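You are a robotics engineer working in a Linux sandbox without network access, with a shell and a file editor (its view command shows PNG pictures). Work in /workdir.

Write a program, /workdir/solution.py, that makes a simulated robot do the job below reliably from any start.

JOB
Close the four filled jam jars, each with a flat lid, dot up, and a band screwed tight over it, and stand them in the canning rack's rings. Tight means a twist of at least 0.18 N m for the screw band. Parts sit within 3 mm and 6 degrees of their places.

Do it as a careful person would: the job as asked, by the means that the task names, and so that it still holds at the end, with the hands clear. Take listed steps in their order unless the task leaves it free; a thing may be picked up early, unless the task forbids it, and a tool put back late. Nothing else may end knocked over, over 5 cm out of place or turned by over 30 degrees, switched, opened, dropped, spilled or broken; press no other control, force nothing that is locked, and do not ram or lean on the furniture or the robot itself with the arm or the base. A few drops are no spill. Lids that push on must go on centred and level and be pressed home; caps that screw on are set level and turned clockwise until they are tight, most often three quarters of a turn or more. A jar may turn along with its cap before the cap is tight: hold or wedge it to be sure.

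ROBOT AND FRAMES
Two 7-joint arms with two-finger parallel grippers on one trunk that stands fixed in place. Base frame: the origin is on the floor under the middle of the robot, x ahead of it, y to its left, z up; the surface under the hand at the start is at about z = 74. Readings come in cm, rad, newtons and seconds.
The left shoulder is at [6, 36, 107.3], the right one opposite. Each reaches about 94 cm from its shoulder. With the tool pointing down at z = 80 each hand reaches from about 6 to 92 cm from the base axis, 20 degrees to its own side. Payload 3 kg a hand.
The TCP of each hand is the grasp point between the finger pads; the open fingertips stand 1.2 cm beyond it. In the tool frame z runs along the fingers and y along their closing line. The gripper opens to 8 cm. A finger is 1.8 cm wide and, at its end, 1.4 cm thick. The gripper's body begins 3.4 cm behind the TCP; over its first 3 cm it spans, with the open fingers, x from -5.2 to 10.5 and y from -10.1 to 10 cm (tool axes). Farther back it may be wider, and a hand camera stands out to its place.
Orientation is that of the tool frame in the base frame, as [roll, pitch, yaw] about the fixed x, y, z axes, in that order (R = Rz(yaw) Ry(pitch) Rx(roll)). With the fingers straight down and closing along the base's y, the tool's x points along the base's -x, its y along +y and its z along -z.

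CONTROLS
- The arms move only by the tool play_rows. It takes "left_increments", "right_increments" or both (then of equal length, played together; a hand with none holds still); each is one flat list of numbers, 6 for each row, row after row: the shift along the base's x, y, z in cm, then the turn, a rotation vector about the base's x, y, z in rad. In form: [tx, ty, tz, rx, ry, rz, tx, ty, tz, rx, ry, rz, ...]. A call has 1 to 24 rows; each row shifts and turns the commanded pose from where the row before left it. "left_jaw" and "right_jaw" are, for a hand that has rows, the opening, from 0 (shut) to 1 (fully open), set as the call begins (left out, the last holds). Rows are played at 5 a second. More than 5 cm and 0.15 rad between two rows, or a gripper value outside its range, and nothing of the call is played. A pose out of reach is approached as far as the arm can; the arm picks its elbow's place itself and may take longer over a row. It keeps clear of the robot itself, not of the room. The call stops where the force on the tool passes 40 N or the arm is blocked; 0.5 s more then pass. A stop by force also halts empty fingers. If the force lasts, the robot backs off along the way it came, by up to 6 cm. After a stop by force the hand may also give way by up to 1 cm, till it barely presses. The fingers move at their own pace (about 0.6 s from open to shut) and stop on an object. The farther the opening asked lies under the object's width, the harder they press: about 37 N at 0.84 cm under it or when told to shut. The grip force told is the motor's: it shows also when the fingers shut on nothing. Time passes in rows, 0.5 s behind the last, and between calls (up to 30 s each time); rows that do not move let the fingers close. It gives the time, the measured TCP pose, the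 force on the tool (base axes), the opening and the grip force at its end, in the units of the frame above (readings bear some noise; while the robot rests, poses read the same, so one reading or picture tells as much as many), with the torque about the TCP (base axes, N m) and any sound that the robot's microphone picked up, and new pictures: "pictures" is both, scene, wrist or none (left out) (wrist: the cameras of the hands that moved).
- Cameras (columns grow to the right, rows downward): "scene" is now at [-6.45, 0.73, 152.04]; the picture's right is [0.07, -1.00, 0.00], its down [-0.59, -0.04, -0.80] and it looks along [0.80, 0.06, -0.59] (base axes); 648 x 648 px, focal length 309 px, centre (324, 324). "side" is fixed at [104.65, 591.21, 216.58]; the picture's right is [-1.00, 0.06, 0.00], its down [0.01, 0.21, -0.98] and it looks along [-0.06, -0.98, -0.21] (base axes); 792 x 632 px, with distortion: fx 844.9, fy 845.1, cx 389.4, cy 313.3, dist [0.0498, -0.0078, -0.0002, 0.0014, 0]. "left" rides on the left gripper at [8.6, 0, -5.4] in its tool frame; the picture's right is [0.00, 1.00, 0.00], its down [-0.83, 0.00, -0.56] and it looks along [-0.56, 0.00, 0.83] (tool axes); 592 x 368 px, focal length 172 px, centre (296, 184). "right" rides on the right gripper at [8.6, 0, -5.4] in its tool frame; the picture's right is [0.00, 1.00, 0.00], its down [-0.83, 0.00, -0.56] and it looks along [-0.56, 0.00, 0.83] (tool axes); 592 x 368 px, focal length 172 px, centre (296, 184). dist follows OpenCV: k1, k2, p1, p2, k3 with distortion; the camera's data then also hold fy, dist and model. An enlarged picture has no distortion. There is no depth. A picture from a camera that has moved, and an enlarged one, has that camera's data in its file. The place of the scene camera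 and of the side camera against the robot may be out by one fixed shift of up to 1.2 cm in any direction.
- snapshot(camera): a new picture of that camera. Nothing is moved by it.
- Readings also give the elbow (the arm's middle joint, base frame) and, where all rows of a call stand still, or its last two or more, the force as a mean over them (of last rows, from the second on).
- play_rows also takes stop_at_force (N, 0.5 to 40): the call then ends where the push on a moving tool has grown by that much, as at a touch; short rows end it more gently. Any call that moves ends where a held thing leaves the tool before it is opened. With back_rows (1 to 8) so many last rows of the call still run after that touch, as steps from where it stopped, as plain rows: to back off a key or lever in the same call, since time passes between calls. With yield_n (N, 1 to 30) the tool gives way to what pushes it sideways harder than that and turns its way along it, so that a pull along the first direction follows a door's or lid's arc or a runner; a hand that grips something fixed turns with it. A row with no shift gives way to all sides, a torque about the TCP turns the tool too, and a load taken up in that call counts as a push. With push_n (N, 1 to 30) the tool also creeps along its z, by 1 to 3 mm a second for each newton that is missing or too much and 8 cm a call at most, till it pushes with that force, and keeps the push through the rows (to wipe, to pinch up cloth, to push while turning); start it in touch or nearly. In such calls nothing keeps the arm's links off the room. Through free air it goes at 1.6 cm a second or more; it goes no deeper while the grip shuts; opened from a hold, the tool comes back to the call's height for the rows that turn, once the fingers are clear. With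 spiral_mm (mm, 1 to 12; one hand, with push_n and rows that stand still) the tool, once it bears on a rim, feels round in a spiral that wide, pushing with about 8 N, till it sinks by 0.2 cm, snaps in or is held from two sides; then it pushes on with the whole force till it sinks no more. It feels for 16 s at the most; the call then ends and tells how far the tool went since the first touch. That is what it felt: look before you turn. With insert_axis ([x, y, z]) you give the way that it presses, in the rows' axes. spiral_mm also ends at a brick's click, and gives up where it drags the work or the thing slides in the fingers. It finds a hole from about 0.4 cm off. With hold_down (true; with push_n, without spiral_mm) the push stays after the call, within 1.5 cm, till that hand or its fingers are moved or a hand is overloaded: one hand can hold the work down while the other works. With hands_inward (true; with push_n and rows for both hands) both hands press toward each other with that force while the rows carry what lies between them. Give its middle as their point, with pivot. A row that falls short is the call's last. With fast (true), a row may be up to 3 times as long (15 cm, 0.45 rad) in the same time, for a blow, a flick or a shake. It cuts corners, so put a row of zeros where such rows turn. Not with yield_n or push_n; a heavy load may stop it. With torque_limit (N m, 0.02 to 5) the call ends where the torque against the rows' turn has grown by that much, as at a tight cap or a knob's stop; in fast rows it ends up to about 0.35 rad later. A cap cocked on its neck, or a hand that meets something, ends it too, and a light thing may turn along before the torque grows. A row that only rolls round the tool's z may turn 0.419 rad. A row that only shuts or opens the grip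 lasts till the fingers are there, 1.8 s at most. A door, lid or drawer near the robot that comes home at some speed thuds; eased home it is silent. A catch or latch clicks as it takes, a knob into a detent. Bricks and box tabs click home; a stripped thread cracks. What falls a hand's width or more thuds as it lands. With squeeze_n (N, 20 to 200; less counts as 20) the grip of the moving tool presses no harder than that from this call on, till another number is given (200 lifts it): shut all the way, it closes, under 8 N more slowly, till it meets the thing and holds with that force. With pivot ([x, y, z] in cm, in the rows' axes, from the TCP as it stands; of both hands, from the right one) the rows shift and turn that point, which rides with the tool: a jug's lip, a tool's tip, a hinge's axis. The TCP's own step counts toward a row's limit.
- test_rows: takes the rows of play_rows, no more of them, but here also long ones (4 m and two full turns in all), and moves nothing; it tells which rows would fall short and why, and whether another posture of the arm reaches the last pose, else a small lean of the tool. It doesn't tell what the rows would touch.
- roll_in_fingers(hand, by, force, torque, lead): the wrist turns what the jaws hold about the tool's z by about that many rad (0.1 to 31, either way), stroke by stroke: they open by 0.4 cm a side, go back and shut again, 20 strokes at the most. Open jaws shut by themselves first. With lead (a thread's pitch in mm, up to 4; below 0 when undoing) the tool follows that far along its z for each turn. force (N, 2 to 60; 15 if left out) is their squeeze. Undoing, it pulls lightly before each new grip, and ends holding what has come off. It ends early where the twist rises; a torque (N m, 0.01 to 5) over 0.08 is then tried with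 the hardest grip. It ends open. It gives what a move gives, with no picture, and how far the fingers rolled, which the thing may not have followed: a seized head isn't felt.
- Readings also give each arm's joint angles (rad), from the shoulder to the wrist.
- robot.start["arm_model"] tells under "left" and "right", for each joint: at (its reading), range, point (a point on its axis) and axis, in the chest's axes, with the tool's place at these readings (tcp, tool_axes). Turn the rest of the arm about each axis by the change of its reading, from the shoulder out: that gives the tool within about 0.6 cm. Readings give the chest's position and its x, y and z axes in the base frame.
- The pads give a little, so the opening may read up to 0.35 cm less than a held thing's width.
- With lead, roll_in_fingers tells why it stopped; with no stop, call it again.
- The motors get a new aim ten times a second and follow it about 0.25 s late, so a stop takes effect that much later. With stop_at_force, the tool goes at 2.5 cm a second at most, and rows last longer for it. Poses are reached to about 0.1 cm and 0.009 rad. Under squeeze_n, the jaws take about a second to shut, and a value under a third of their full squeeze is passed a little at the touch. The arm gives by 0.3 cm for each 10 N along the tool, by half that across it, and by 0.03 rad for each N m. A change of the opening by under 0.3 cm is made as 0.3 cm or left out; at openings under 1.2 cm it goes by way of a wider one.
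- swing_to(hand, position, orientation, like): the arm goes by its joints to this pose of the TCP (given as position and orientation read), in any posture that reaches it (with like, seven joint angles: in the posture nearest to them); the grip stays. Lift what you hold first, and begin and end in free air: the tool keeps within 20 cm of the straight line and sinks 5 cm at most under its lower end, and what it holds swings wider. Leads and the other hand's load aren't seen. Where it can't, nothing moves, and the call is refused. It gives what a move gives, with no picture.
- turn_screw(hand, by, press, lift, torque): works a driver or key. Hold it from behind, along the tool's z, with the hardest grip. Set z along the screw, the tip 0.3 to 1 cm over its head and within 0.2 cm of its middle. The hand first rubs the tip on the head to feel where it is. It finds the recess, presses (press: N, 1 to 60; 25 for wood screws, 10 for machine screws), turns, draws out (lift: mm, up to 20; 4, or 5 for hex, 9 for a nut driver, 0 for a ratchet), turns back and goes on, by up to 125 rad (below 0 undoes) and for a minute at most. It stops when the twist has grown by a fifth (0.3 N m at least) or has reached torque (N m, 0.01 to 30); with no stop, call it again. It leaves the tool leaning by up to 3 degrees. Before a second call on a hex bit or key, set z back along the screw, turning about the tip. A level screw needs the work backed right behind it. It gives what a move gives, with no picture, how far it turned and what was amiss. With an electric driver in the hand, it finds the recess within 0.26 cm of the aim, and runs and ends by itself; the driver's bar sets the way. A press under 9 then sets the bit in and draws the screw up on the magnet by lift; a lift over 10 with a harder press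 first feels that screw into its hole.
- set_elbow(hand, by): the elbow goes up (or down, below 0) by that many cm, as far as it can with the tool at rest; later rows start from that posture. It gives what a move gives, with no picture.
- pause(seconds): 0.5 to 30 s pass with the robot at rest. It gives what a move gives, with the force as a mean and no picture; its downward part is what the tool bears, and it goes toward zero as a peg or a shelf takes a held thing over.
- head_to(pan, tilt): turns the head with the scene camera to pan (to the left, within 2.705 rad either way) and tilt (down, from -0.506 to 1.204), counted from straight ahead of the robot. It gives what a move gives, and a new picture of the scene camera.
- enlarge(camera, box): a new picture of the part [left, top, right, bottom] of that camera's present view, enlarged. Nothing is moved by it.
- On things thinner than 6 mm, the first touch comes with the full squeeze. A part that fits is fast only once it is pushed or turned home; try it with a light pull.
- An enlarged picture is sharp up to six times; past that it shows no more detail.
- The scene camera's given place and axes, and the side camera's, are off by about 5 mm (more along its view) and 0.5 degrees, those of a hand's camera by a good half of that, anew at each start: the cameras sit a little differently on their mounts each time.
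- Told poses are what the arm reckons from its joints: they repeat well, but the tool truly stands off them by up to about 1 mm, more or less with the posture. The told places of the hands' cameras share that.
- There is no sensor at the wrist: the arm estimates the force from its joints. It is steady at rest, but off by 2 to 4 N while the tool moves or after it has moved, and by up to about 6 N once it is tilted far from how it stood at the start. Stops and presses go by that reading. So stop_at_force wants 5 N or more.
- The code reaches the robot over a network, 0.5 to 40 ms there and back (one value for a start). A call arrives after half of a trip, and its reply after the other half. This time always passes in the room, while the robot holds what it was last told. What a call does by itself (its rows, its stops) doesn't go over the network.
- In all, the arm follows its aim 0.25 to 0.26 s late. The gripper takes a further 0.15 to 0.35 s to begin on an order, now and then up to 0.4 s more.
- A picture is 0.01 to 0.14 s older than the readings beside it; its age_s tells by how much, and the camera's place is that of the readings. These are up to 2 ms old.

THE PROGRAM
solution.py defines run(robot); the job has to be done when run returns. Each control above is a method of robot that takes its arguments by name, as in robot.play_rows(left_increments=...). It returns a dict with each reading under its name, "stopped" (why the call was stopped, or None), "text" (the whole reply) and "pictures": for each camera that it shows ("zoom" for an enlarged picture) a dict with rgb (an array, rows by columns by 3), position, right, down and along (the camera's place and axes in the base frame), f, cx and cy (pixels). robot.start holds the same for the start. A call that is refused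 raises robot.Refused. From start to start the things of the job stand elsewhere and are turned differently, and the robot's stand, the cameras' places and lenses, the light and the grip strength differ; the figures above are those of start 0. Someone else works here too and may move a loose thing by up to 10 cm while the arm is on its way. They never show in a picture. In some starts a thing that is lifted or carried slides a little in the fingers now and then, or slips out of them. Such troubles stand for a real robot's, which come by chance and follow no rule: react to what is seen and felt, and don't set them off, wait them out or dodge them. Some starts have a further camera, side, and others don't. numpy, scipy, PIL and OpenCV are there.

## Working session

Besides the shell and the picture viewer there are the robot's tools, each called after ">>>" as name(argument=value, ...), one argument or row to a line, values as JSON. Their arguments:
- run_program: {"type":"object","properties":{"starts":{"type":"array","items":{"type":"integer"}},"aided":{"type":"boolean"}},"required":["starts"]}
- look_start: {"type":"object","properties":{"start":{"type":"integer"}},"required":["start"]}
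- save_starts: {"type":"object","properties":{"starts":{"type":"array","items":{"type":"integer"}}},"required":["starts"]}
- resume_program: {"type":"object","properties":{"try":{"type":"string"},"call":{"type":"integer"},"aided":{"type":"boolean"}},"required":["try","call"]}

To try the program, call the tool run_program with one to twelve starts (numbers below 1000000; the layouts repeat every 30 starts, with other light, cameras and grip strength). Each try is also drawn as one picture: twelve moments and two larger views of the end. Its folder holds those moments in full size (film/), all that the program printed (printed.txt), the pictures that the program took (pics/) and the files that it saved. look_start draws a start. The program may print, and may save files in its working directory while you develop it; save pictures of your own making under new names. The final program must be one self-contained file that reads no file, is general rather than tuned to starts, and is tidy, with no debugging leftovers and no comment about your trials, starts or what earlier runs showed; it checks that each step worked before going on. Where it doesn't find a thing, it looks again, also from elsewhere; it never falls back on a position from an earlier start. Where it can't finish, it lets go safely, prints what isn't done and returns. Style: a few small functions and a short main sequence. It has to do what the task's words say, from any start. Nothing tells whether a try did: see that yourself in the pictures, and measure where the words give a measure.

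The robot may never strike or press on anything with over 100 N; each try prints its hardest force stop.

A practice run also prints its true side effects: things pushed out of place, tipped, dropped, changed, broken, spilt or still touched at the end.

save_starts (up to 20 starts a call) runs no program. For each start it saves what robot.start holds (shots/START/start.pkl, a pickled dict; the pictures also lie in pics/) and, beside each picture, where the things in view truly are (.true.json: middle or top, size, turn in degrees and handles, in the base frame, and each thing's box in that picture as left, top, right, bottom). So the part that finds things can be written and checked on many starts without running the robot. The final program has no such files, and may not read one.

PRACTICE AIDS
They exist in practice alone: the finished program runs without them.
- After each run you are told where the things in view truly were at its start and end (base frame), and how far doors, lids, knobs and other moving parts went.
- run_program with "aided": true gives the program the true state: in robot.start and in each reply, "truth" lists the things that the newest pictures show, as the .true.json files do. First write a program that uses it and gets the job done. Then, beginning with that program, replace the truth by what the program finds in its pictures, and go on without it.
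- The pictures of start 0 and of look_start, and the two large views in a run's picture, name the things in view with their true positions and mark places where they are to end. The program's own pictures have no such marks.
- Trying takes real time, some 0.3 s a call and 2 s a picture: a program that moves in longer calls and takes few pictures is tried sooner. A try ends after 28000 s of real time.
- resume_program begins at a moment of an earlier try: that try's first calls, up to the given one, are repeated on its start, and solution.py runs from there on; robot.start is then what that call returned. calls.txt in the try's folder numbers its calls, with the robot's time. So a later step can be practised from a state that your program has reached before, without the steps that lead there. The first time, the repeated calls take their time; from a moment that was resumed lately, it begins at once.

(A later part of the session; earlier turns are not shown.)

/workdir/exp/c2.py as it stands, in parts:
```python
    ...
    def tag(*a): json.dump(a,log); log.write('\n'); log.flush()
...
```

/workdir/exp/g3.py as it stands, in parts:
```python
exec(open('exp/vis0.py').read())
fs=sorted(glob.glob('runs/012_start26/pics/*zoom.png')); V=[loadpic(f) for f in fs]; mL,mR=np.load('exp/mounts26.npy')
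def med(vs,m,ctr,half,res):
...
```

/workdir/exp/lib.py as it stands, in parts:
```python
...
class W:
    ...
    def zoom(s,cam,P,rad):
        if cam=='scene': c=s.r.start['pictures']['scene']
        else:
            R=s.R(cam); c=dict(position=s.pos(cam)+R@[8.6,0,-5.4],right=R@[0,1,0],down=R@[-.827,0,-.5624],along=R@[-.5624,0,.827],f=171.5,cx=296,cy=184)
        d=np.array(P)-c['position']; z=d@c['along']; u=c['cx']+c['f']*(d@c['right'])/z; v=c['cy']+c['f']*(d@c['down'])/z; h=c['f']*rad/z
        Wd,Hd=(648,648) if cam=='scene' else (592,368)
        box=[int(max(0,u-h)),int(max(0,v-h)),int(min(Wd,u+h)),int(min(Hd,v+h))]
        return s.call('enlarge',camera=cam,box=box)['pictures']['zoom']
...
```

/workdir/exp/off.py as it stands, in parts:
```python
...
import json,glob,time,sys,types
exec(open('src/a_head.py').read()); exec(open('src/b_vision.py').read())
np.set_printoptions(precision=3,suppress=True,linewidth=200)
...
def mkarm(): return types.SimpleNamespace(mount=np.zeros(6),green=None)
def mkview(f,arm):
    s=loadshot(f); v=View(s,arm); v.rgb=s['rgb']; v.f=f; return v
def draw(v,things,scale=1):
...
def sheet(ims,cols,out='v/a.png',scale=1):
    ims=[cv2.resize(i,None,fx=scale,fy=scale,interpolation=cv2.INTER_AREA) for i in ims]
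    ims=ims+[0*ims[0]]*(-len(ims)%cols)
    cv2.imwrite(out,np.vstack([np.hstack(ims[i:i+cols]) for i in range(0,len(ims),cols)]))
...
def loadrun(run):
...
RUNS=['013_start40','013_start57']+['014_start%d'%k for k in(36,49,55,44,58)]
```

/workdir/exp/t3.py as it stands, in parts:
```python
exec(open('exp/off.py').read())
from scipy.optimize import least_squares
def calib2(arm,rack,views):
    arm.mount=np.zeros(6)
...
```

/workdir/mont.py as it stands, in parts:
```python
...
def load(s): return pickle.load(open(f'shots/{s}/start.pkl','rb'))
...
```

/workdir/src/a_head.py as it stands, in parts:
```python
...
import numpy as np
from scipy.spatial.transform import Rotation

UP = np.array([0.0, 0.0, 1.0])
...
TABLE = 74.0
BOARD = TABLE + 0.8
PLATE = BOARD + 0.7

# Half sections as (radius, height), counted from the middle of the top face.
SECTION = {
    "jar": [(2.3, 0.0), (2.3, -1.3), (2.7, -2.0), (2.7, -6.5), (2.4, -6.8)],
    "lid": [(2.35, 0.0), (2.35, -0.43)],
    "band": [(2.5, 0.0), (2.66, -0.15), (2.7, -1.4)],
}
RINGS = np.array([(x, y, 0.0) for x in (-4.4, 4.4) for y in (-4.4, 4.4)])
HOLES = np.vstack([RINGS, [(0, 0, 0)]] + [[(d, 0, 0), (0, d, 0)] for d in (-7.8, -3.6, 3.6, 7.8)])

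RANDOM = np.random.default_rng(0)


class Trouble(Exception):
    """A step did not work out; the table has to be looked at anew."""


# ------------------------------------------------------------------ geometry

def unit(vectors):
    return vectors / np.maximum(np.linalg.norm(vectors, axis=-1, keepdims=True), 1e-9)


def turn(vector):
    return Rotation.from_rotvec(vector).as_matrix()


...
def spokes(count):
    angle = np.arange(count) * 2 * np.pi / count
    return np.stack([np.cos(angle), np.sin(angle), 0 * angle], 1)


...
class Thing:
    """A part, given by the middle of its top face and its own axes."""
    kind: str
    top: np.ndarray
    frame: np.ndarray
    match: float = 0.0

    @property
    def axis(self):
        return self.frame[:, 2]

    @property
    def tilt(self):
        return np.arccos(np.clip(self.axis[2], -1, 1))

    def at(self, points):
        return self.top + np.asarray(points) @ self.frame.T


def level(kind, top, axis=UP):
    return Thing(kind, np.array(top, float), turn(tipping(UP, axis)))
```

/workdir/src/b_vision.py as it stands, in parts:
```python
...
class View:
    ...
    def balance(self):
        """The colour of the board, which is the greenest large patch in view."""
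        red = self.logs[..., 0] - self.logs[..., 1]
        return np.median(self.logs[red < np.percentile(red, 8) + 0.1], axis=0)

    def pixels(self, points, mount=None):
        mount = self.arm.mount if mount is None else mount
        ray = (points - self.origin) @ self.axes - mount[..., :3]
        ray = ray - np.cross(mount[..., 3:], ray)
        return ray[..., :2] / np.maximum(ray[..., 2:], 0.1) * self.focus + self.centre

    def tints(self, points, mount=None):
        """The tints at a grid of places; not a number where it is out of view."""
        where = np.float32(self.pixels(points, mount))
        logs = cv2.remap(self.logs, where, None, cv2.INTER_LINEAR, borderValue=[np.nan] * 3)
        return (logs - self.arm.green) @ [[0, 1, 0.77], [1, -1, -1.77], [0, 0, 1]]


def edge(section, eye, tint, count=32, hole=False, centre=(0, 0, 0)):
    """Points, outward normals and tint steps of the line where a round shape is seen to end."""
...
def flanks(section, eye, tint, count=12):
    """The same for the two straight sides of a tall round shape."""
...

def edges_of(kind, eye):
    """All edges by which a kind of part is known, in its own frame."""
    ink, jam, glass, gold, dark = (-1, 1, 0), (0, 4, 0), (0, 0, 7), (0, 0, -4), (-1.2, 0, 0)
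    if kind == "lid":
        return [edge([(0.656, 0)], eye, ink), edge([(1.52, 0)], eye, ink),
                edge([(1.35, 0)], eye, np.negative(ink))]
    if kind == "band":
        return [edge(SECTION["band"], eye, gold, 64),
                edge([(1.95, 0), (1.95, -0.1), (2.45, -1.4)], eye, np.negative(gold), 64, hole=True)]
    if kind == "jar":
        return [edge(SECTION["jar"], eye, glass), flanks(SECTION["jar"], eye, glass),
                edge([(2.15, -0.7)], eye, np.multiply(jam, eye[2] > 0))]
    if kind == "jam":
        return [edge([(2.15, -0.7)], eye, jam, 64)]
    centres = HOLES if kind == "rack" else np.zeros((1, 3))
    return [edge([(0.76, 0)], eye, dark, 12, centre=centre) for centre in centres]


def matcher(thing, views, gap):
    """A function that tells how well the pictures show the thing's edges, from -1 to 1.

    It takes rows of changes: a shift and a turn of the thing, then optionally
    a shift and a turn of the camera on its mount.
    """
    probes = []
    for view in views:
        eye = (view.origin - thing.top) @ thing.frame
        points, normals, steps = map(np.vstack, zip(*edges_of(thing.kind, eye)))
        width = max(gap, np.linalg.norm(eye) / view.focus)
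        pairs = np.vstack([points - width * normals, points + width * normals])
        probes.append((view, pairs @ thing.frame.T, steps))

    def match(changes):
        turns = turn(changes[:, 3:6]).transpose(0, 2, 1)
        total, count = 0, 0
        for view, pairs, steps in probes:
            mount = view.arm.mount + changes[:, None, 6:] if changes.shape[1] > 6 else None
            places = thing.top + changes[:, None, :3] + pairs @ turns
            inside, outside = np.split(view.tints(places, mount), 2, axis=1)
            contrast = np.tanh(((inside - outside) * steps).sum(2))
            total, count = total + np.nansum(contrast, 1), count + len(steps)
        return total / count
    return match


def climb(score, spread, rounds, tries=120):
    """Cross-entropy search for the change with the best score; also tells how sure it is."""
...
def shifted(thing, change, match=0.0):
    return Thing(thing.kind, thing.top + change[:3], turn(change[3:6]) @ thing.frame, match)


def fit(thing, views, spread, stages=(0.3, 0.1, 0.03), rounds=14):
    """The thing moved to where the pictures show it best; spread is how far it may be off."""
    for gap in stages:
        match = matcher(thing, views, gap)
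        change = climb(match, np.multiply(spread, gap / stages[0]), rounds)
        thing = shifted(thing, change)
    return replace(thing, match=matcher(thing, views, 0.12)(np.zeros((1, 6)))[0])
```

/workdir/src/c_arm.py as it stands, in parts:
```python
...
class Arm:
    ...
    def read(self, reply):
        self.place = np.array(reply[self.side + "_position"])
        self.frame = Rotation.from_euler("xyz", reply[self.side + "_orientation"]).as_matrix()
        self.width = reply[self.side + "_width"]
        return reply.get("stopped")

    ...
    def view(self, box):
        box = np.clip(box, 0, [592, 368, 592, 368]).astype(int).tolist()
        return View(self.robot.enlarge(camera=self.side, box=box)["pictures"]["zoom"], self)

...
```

```bash
cd /workdir && cat > exp/t4.py <<'E'
exec(open('exp/off.py').read())
from scipy.optimize import minimize
fs=sorted(glob.glob('runs/012_start26/pics/*zoom.png')); mL,mR=np.load('exp/mounts26.npy')
L,R=mkarm(),mkarm(); L.mount=mL; R.mount=mR
V=[mkview(f,L if i<19 else R) for i,f in enumerate(fs)]; L.green=V[12].balance(); R.green=V[28].balance(); print(L.green,R.green)
def tune(name,model,p0,sp,items,gaps=(.12,.05),poses=.03):
    global edges_of
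    p=np.array(p0,float)
    for gap in gaps:
        for it in range(3):
            edges_of=lambda kind,eye: model(p,eye)
            items=[(shifted(t,climb(matcher(t,vs,gap),np.array(s)*gap/.12,12)),vs,s) for t,vs,s in items]
            def score(ch):
                global edges_of
                out=[]
                for c in ch:
                    edges_of=lambda kind,eye: model(p+c,eye)
                    out.append(sum(matcher(t,vs,gap)(np.zeros((1,6)))[0]*len(vs) for t,vs,s in items)/sum(len(vs) for t,vs,s in items))
                score.last=max(out); return np.array(out)
            p=p+climb(score,np.array(sp)*gap/.12,7,36)
        print(name,gap,p.round(3),round(score.last,3),items[0][0].top)
    edges_of=lambda kind,eye: model(p,eye)
    return items
ink, jam, glass, gold, dark = (-1, 1, 0), (0, 4, 0), (0, 0, 7), (0, 0, -4), (-1.2, 0, 0)
S=[.05,.05,.05,0,0,0]
if 'r' in sys.argv[1]:
    tune('hole',lambda p,e:[edge([(p[0],0),(p[0],-p[1])],e,dark,12,hole=True,centre=c) for c in np.sign(HOLES)*np.interp(abs(HOLES),[0,3.6,4.4,7.8],[0,p[2],p[3],p[4]])],[.76,.1,3.6,4.4,7.8],[.02,.05,.01,.01,.01],[(level('rack',[75.3,2,75.5]),V[:11],[.1,.1,.1,0,0,.003])])
if 'l' in sys.argv[1]:
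    tune('lid',lambda p,e:[edge([(p[0],0)],e,ink),edge([(p[1],0)],e,np.negative(ink)),edge([(p[2],0)],e,ink)],[.656,1.35,1.52],[.02]*3,[(level('lid',[74.3,-22.5,76.85]),V[19:27],S)],gaps=(.06,.03))
if 'b' in sys.argv[1]:
    it=tune('band',lambda p,e:[edge([(p[0],0),(p[1],-p[2]),(p[3],-p[4])],e,gold,64),edge([(p[5],0),(p[5],-p[6]),(p[7],-p[4])],e,np.negative(gold),64,hole=True)],[2.5,2.66,.15,2.7,1.35,1.95,.1,2.45],[.04]*8,[(level('band',[61.4,-21.3,76.2]),V[27:35],S)])
    sheet([draw(v,[it[0][0]])[:,100:492] for v in V[27:35]],4)
if 'j' in sys.argv[1]:
    items=[(level('jar',[61.2,24,81.6]),V[11:19],[.05,.05,0,0,0,0])]
    for run in RUNS:
        W,T,arms=loadrun(run)
        for v in W:
            if len(v.tag)>2 and 'jar'==v.tag[0][-3:]:
                c=np.array(v.tag[2])+v.arm.off
                if c[2]>78.1: items.append((level('jar',c+3.4*UP),[v],[.03,.03,0,0,0,0]))
                elif c[2]<77:
                    y=np.radians([t for t in T if t['centre']==v.tag[2]][0]['yaw']); ax=np.array([np.sin(y),-np.cos(y),0]); ax*=np.sign(ax[0])*np.sign(c[0]-75)
                    items.append((level('jar',c+3.4*ax,ax),[v],[.05,.05,0,0,0,.02]))
    def model(p,e):
        G=[(p[0],0),(p[0],-1.3),(p[1],-2),(p[1],-p[2]),(p[3],-6.8)]; J=[(p[4],-p[5]),(p[4],-1.3),(p[6],-2.1),(p[6],-p[7]),(p[8],-p[9])]
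        return [edge(G,e,glass),flanks(G,e,glass),edge(J,e,glass),flanks(J,e,glass),edge([(p[10],-p[5])],e,np.multiply(jam,e[2]>0))]
    it=tune('jar',model,[2.35,2.7,6.5,2.4,2.2,.7,2.5,6.0,2.2,6.3,2.2],[.05]*11,items,gaps=(.1,.05))
    sheet([draw(v,[t])[:,100:492] for t,vs,s in it for v in vs][4::2],6,'v/b.png',.75)
E
(timeout 550 python3 exp/t4.py j > v/j.txt 2>&1 &) ; timeout 550 python3 exp/t4.py rlb; sleep 45; cat v/j.txt
```

```text
[4.391 4.607 4.49 ] [4.205 4.447 4.369]
hole 0.12 [0.764 0.123 3.605 4.418 7.822] 0.849 [75.374  1.846 75.515]
hole 0.05 [0.753 0.166 3.607 4.41  7.818] 0.775 [75.378  1.835 75.528]
lid 0.06 [0.648 1.353 1.517] 0.933 [ 74.277 -22.51   76.809]
lid 0.03 [0.646 1.354 1.512] 0.846 [ 74.285 -22.491  76.808]
band 0.12 [2.538 2.709 0.201 2.65  1.466 1.952 0.043 2.549] 0.873 [ 61.342 -21.279  75.998]
band 0.05 [2.521 2.669 0.16  2.686 1.427 1.957 0.196 2.533] 0.776 [ 61.343 -21.28   76.06 ]
[4.391 4.607 4.49 ] [4.205 4.447 4.369]
jar 0.1 [2.302 2.7   6.5   2.332 2.111 0.714 2.441 5.639 2.308 6.33  2.193] 0.606 [61.239 23.893 81.6  ]
jar 0.05 [2.314 2.73  6.492 2.326 2.073 0.645 2.469 5.634 2.291 6.326 2.068] 0.52 [61.23  23.858 81.6  ]
```

View /workdir/v/a.png

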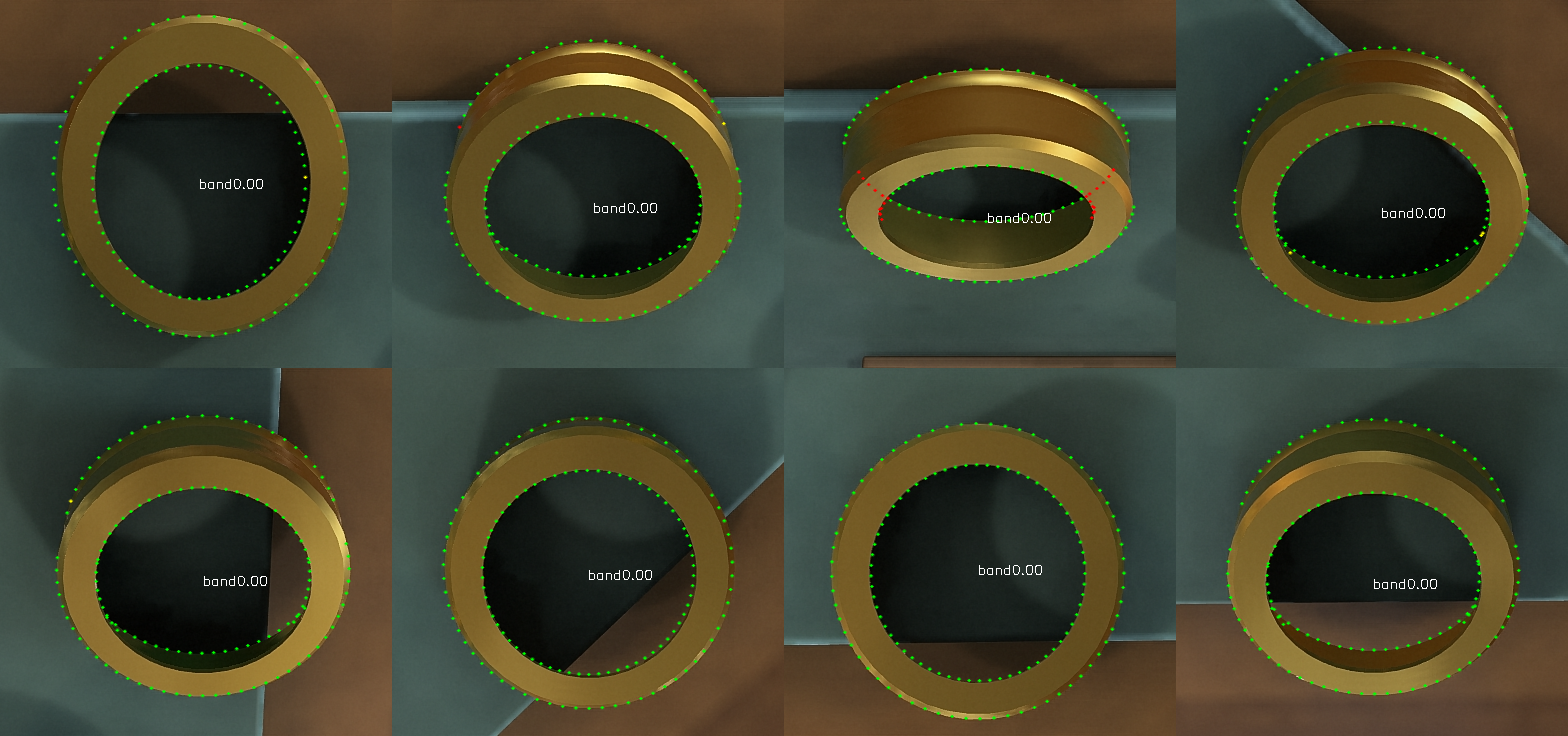

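View /workdir/v/b.png

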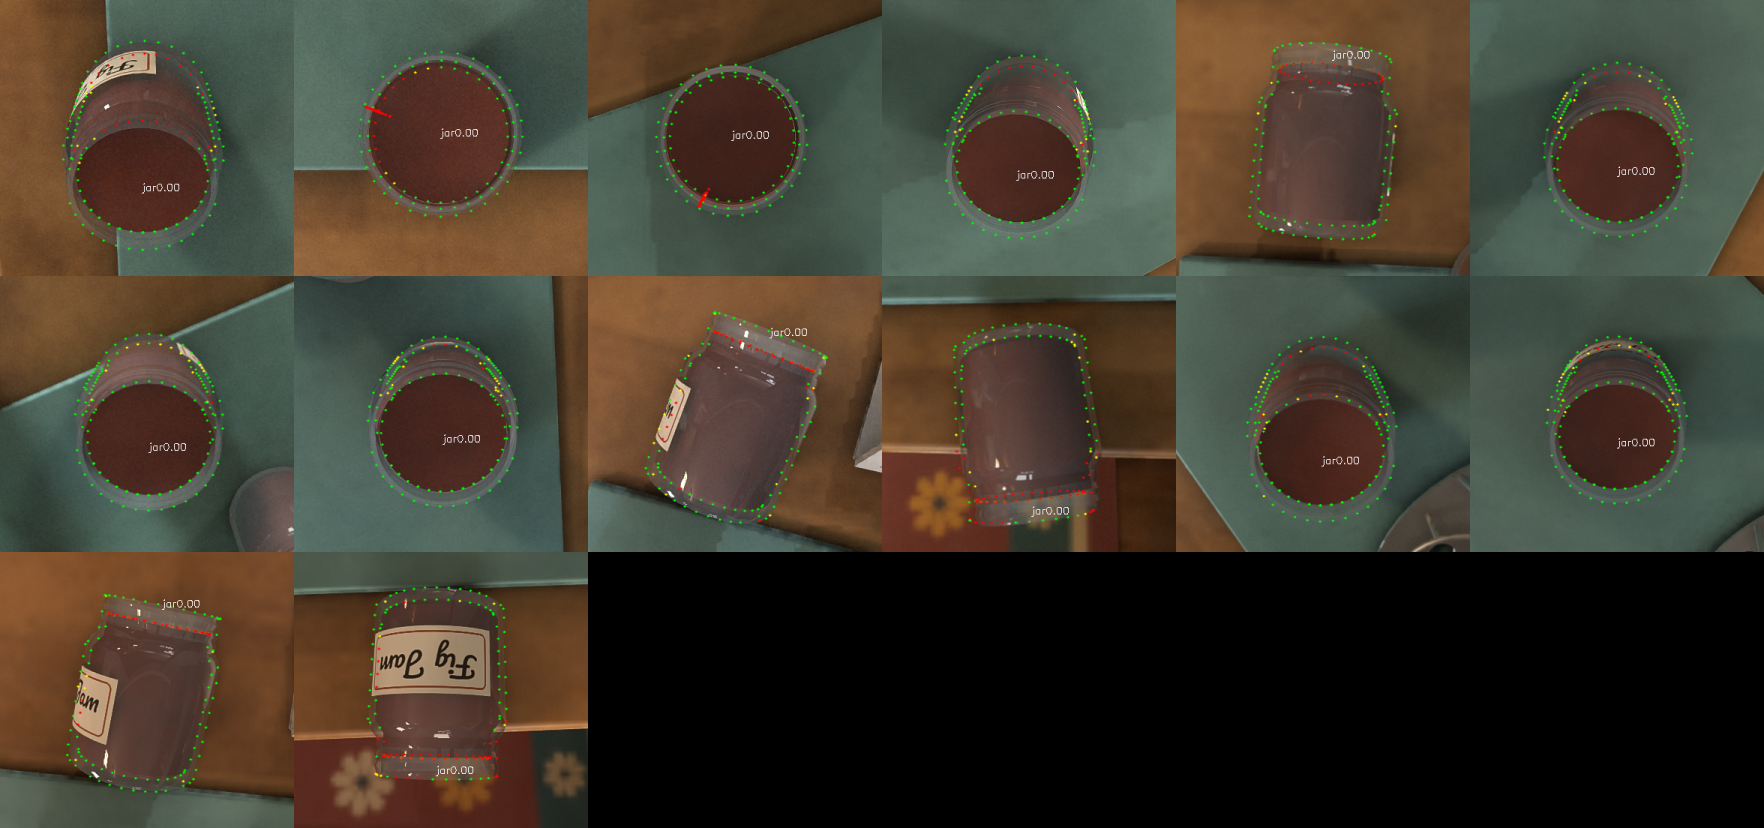

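```bash
cd /workdir && python3 - <<'E'
s=open('src/a_head.py').read()
a=s.index('# Half sections'); b=s.index('RANDOM =')
s=s[:a]+'''# Half sections as (radius, height), counted from the middle of the top face.
SECTION = {
    "jar": [(2.32, 0.0), (2.32, -1.3), (2.7, -2.0), (2.7, -6.5), (2.33, -6.8)],
    "lid": [(2.35, 0.0), (2.35, -0.45)],
    "band": [(2.52, 0.0), (2.67, -0.16), (2.69, -1.42)],
}
JAM = [(2.1, -0.68), (2.1, -1.3), (2.46, -2.1), (2.46, -5.7), (2.3, -6.33)]
BORE = [(1.955, 0.0), (1.955, -0.15), (2.53, -1.42)]
RINGS = np.array([(x, y, 0.0) for x in (-4.41, 4.41) for y in (-4.41, 4.41)])
HOLES = np.vstack([RINGS, [(0, 0, 0)]] + [[(d, 0, 0), (0, d, 0)] for d in (-7.82, -3.61, 3.61, 7.82)])
HANDLES = np.array([(x, y, 3.9) for x in (-10.7, 10.7) for y in np.linspace(-1.8, 1.8, 7)])

# The part of the table that is mapped, seen from above.
CELL = 0.25
GRID = np.stack(np.meshgrid(np.arange(48, 102, CELL), np.arange(-62, 62, CELL), 0, indexing="ij"), -1)[:, :, 0]

'''+s[b:]
s=s.replace("from scipy.spatial.transform import Rotation","from scipy.optimize import least_squares\nfrom scipy.spatial.transform import Rotation")
open('src/a_head.py','w').write(s)
s=open('src/b_vision.py').read()
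a=s.index('def edges_of'); b=s.index('def matcher')
s=s[:a]+'''def edges_of(kind, eye):
    """All edges by which a kind of part is known, in its own frame."""
    ink, jam, glass, gold, dark = np.array([(-1, 1, 0), (0, 4, 0), (0, 0, 7), (0, 0, -4), (-1.2, 0, 0)])
    if kind == "lid":
        return [edge([(0.648, 0)], eye, ink), edge([(1.353, 0)], eye, -ink), edge([(1.514, 0)], eye, ink)]
    if kind == "band":
        return [edge(SECTION["band"], eye, gold, 64), edge(BORE, eye, -gold, 64, hole=True)]
    if kind == "jar":
        facing = np.clip(3 * unit(eye)[2] - 0.6, 0, 1)
        outlines = [line(shape, eye, glass) for line in (edge, flanks) for shape in (SECTION["jar"], JAM)]
        return outlines + [edge(JAM[:1], eye, jam * facing)]
    centres, count = (HOLES, 12) if kind == "rack" else (np.zeros((1, 3)), 32)
    return [edge([(0.755, 0), (0.755, -0.15)], eye, dark, count, True, centre) for centre in centres]


'''+s[b:]
s=s.replace('''    def tints(self, points''','''    def shows(self, point):
        pixel = self.pixels(point)
        return (pixel > 5).all() and (pixel < np.subtract(self.logs.shape[1::-1], 5)).all()

    def tints(self, points''')
s=s.replace('''def fit(thing, views, spread, stages=(0.3, 0.1, 0.03), rounds=14):
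    """The thing moved to where the pictures show it best; spread is how far it may be off."""
    for gap in stages:''','''def fit(thing, views, spread, stages=(0.3, 0.1, 0.03), rounds=14):
    """The thing moved to where the pictures show it best; spread is how far it may be off."""
    for gap in stages:''')
s+='''
def calibrate(arm, rack, views):
    """Finds how the camera truly sits on the hand, from several views of the rack's holes."""
    for spread in 0.5, 0.2:
        fits = [fit(rack, [view], np.multiply(spread, [1, 1, 1, 0.02, 0.02, 0.05]), rounds=20) for view in views]
        seen = [view.pixels(found.at(HOLES)) for view, found in zip(views, fits)]

        def misfit(guess):
            holes = shifted(rack, np.r_[guess[6:8], 0, 0, 0, guess[8]]).at(HOLES)
            misses = [view.pixels(holes, guess[:6]) - pixels for view, pixels in zip(views, seen)]
            return np.r_[np.ravel(misses), guess[:3] / 0.3, guess[3:6] / 0.005]
        solution = least_squares(misfit, np.zeros(9), loss="soft_l1")
        arm.mount = solution.x[:6]
        rack = shifted(rack, np.r_[solution.x[6:8], 0, 0, 0, solution.x[8]])
    return rack, np.abs(solution.fun).mean()


# -------------------------------------------------------------------- survey

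def from_above(views, height):
    """The three tints on a level plane over the table, each as a stack of one map for each view."""
    return np.moveaxis([view.tints(GRID + height * UP) for view in views], -1, 0)


def share(holds, tint):
    """For each place, the share of the views that show it in which something holds."""
    return np.float32(holds.sum(0) / np.maximum(np.isfinite(tint).sum(0), 1))


def blur(image, width):
    return cv2.GaussianBlur(np.float32(image), (0, 0), width / CELL)


def disc(radius):
    return cv2.getStructuringElement(cv2.MORPH_ELLIPSE, (2 * round(radius / CELL) + 1,) * 2)


def peaks(image, least, height):
    """The places where a map has its highest tops."""
    tops = (image >= cv2.dilate(image, disc(2.0))) & (image > least)
    return GRID[tops][np.argsort(-image[tops])[:12]] + height * UP


def best_apart(things, least, room):
    """The things that match well, leaving out each that is in the room of a better one."""
    kept = []
    for thing in sorted(things, key=lambda thing: -thing.match):
        if thing.match > least and all(np.linalg.norm(thing.middle - other.middle) > room for other in kept):
            kept.append(thing)
    return kept


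def fit_seen(thing, views, spread, stages=(0.4, 0.2)):
    views = [view for view in views if view.shows(thing.middle)]
    return fit(thing, views, spread, stages, rounds=10) if len(views) > 1 else thing


def find_rack(views):
    """The rack by the pattern of its holes, with its x axis toward a handle."""
    light = from_above(views, PLATE)[0]
    dark = share(light < -0.7, light)
    dark = blur(dark, 0.4) - blur(dark, 1.2)
    guesses = []
    for yaw in np.arange(0, np.pi / 2, 0.06):
        pattern = np.zeros((81, 81), np.float32)
        pattern[tuple(np.round(HOLES @ turn(yaw * UP).T / CELL + 40).astype(int).T[:2])] = 1
        fitness = cv2.filter2D(dark, -1, pattern)
        top = GRID.reshape(-1, 3)[fitness.argmax()] + PLATE * UP
        guesses.append(Thing("rack", top, turn(yaw * UP), fitness.max()))
    rack = fit_seen(max(guesses, key=lambda guess: guess.match), views, [0.3, 0.3, 0, 0, 0, 0.03])

    def wire(rack):
        lines = rack.at(np.array([HANDLES, HANDLES * [1.07, 1, 1], HANDLES * [0.93, 1, 1]]))
        light = np.array([view.tints(lines)[..., 0] for view in views])
        return np.nansum(light[:, 0] - light[:, 1:].max(1))
    return max(rack, replace(rack, frame=rack.frame @ turn(np.pi / 2 * UP)), key=wire)


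def find_ground(views):
    """Maps of where the board is bare and of how high the board and the clutter behind it stand."""
    _, red, purple = from_above(views, BOARD)
    green = blur(share((red < 0.14) & (purple < 0.14), red) > 0, 0.25) > 0.6
    _, labels, sizes, _ = cv2.connectedComponentsWithStats(np.uint8(green))
    bare = labels == 1 + sizes[1:, cv2.CC_STAT_AREA].argmax()
    corners = cv2.boxPoints(cv2.minAreaRect(cv2.findNonZero(np.uint8(bare))))
    board = cv2.fillConvexPoly(np.zeros(bare.shape, np.uint8), np.int32(corners.round()), 1) > 0
    light, red, purple = from_above(views, TABLE)
    clutter = share(((purple > 0.12) & (red < 0.45) & (light > -0.3)) | (red > 0.92), red) > 0.8
    clutter[:int(corners[:, 1].max()) - 8] = False
    clutter = cv2.morphologyEx(np.uint8(clutter & ~board), cv2.MORPH_OPEN, disc(0.5))
    behind = np.maximum.accumulate(cv2.dilate(clutter, disc(0.75)), axis=0)
    rise = np.minimum(3 * CELL * np.cumsum(behind, axis=0), 27)
    return bare, np.where(board, BOARD, TABLE + rise)


def find_lids(views):
    lids = []
    for height in BOARD + np.array([0.2, 2.0, 7.4]):
        purple = from_above(views, height)[2]
        dots = share(purple > 0.5, purple)
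        for top in peaks(blur(dots, 0.35) - blur(dots, 1.0), 0.2, height):
            lids.append(fit_seen(level("lid", top), views, [0.2, 0.2, 0.3, 0.03, 0.03, 0], (0.3, 0.15)))
    return best_apart(lids, 0.25, 2.0)


def find_bands(views):
    bands = []
    for height in BOARD + np.array([1.2, 7.6]):
        purple = from_above(views, height)[2]
        gold = share(purple < -0.18, purple)
        for top in peaks(blur(gold, 1.8) - blur(gold, 0.8) / 2, 0.15, height):
            bands.append(fit_seen(level("band", top), views, [0.5, 0.5, 0.3, 0.1, 0.1, 0]))
    return best_apart(bands, 0.3, 2.0)


def find_jars(views):
    """Jars that stand, lean or lie."""
    height = BOARD + 2.8
    _, red, purple = from_above(views, height)
    jars = []
    for middle in peaks(blur(share((purple > 0.3) & (red < 0.95), red), 1.5), 0.3, height):
        guesses = [level("jar", middle + 4 * UP)]
        guesses += [level("jar", middle + 3.4 * axis - 0.5 * UP, axis) for axis in spokes(8)]
        spread = [0.8, 0.8, 0.3, 0.2, 0.2, 0.2]
        guesses = [fit_seen(guess, views, spread, (0.5,)) for guess in guesses]
        for guess in sorted(guesses, key=lambda guess: -guess.match)[:3]:
            jars.append(fit_seen(guess, views, np.multiply(spread, 0.5), (0.3, 0.15)))
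    return best_apart(jars, 0.12, 4.5)

'''
open('src/b_vision.py','w').write(s)
s=open('src/a_head.py').read()
s=s.replace('''    def at(self, points):''','''    @property
    def middle(self):
        return self.top - 3.4 * self.axis * (self.kind == "jar")

    def at(self, points):''')
open('src/a_head.py','w').write(s)
E
cat > exp/t5.py <<'E'
exec(open('exp/off.py').read())
NAME={'jar':'jam jar','lid':'jar lid','band':'band'}; HH={'jar':3.4,'lid':.13,'band':.7}
def report(things,T,kind):
    tr=[t for t in T if NAME[kind] in t['name']]; out=[]; used=set()
    for t in things:
        c=t.top-HH[kind]*t.axis; d=[np.linalg.norm(c-x['centre']) for x in tr]; k=int(np.argmin(d)) if d else 0
        if d and d[k]<2: used.add(k); out.append(f"{t.match:.2f} e{d[k]:.1f} t{np.degrees(t.tilt):.0f}/{tr[k]['tilt']}"+(f" ax{t.axis[0]:+.1f}@{c[0]:.0f}" if t.tilt>1 else ''))
        else: out.append(f'FALSE {t.match:.2f} {c.round()}')
    return ' | '.join(out+[f"MISSED {x['centre']}" for k,x in enumerate(tr) if k not in used])
if __name__=='__main__':
  ims=[]
  for run in RUNS[2:]:
    V,T,arms=loadrun(run); vs=[v for v in V if v.tag[0]=='survey']; M={h:a.mount for h,a in arms.items()}
    for a in arms.values(): a.mount=np.zeros(6)
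    t0=time.time(); r=find_rack(vs); rk=[t for t in T if 'rack' in t['name']][0]; print(run,'rack',round(r.match,2),(r.top-rk['centre'])[:2],np.degrees(np.arctan2(r.frame[1,0],r.frame[0,0])).round(),rk['yaw'],round(time.time()-t0,1))
    for h,a in arms.items():
        W=[v for v in V if v.tag[:2]==['rack',h]]; r2,e=calibrate(a,r,W); print('  ',(a.mount*[1,1,1,100,100,100]).round(2),(r2.top-rk['centre'])[:2],round(e,2))
    bare,H=find_ground(vs); al=[]
    for kind,f in(('lid',find_lids),('band',find_bands),('jar',find_jars)):
        t0=time.time(); th=f(vs); al+=th; print('  ',kind,report(th,T,kind),round(time.time()-t0,1))
    im=cv2.applyColorMap(np.uint8(np.sqrt((H-TABLE)/27)*255),cv2.COLORMAP_TURBO); im[bare]=(0,120,0)
    ims+=[cv2.resize(im[::-1,::-1],(592,368)),draw(vs[1],al),draw(vs[5],al)]
  sheet(ims,3,scale=.9)
E
python3 exp/t5.py
```

```text
014_start36 rack 0.41 [-0.062  0.178] 90.0 -90.0 0.5
   [-0.09  0.11 -0.02  0.23 -0.03 -0.04] [-0.098  0.102] 0.13
   [ 0.04 -0.29  0.54 -0.13  0.22 -0.14] [0.023 0.103] 0.23
   lid 0.34 e0.2 t1/0 | 0.33 e0.2 t1/0 | 0.33 e0.2 t0/0 | MISSED [87.0, -4.5, 76.7] 1.9
   band 0.45 e0.3 t12/0 | 0.43 e0.4 t13/0 | 0.39 e0.2 t23/17 | 0.38 e0.3 t17/0 | FALSE 0.35 [ 95. -59.  75.] | FALSE 0.34 [ 97. -56.  75.] 1.3
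   jar 0.63 e0.2 t3/0 | 0.61 e0.3 t5/0 | 0.58 e0.2 t1/0 | FALSE 0.38 [54. 38. 71.] | 0.30 e0.4 t89/90 ax-1.0@59 8.1
014_start49 rack 0.66 [ 0.075 -0.001] 1.0 1.0 0.4
   [-0.14 -0.02 -0.02 -0.31  0.16  0.16] [0.065 0.   ] 0.19
   [ 0.23 -0.07 -0.18  0.15  0.17 -0.13] [ 0.082 -0.082] 0.21
   lid 0.35 e0.1 t1/0 | 0.35 e0.1 t0/0 | 0.34 e0.1 t1/0 | MISSED [81.8, -4.4, 76.7] 1.2
   band FALSE 0.50 [ 91. -58.  78.] | 0.48 e0.5 t6/0 | 0.44 e0.4 t12/0 | 0.43 e0.5 t14/16 | 0.38 e0.3 t8/0 1.7
   jar 0.65 e0.2 t4/0 | 0.63 e0.3 t3/0 | 0.61 e0.2 t1/0 | 0.45 e0.3 t92/90 ax+1.0@91 | FALSE 0.33 [ 86. -57.  77.] | FALSE 0.27 [88. 56. 76.] | FALSE 0.24 [92. 67. 74.] | FALSE 0.23 [90. 64. 78.] 7.0
014_start55 rack 0.5 [-0.231 -0.066] 92.0 -88.0 0.5
   [ 0.02 -0.3  -0.1   0.11  0.25  0.39] [-0.036 -0.032] 0.2
   [ 0.08 -0.2  -0.36 -0.24 -0.08 -0.2 ] [-0.074 -0.084] 0.2
   lid 0.33 e0.3 t2/0 | 0.32 e0.3 t2/0 | 0.32 e0.3 t2/0 | 0.32 e0.3 t1/0 1.3
   band FALSE 0.55 [ 90. -62.  79.] | 0.50 e0.3 t15/12 | 0.44 e0.4 t17/14 | 0.43 e0.3 t16/0 | 0.43 e0.3 t13/0 | FALSE 0.36 [ 77. -62.  75.] | FALSE 0.33 [ 95. -62.  75.] 1.3
   jar 0.61 e0.2 t2/0 | 0.54 e0.2 t2/0 | 0.53 e0.1 t5/0 | 0.38 e0.2 t90/90 ax-1.0@54 | FALSE 0.28 [92. 55. 76.] | FALSE 0.18 [92. 45. 77.] 9.1
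014_start44 rack 0.52 [0.012 0.248] 0.0 -90.0 0.4
   [-0.05  0.2  -0.98 -0.01  0.44  0.47] [-0.08   0.034] 0.33
   [ 0.05  0.12  0.21 -0.16 -0.42 -0.22] [ 0.008 -0.075] 0.27
   lid 0.39 e0.2 t1/0 | 0.39 e0.2 t1/0 | 0.38 e0.2 t1/0 | 0.38 e0.2 t2/0 1.9
   band FALSE 0.52 [ 89. -59.  80.] | 0.51 e0.3 t9/0 | 0.45 e0.4 t11/13 | 0.45 e0.2 t9/0 | 0.43 e0.1 t11/0 | FALSE 0.40 [ 77. -59.  76.] 1.8
   jar 0.61 e0.1 t3/0 | 0.58 e0.1 t1/0 | 0.51 e0.3 t16/15 | 0.49 e0.2 t19/16 | FALSE 0.30 [92. 61. 76.] | FALSE 0.27 [88. 52. 77.] | FALSE 0.22 [91. 50. 74.] 9.7
014_start58 rack 0.66 [-0.036  0.215] 90.0 -90.0 0.5
   [-0.09  0.18 -0.43 -0.16  0.97  0.21] [-0.101 -0.026] 0.51
   [ 0.24  0.08 -0.05  0.03 -0.3  -0.05] [ 0.014 -0.042] 0.16
   lid 0.25 e0.5 t3/0 | 0.25 e0.4 t2/0 | MISSED [74.0, -14.5, 76.7] | MISSED [74.0, -22.5, 76.7] 1.7
   band 0.45 e0.1 t14/0 | FALSE 0.41 [ 90. -61.  80.] | 0.39 e0.3 t17/0 | FALSE 0.37 [ 91. -63.  75.] | 0.37 e0.5 t5/11 | 0.35 e0.4 t19/0 | FALSE 0.34 [ 95. -62.  75.] | FALSE 0.33 [ 80. -63.  75.] 1.9
   jar 0.55 e0.2 t4/0 | 0.53 e0.2 t1/0 | 0.42 e0.3 t89/90 ax+1.0@91 | 0.29 e0.2 t87/90 ax-1.0@55 | FALSE 0.24 [92. 56. 76.] | FALSE 0.22 [88. 46. 77.] | FALSE 0.14 [96. 45. 75.] 11.7
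```

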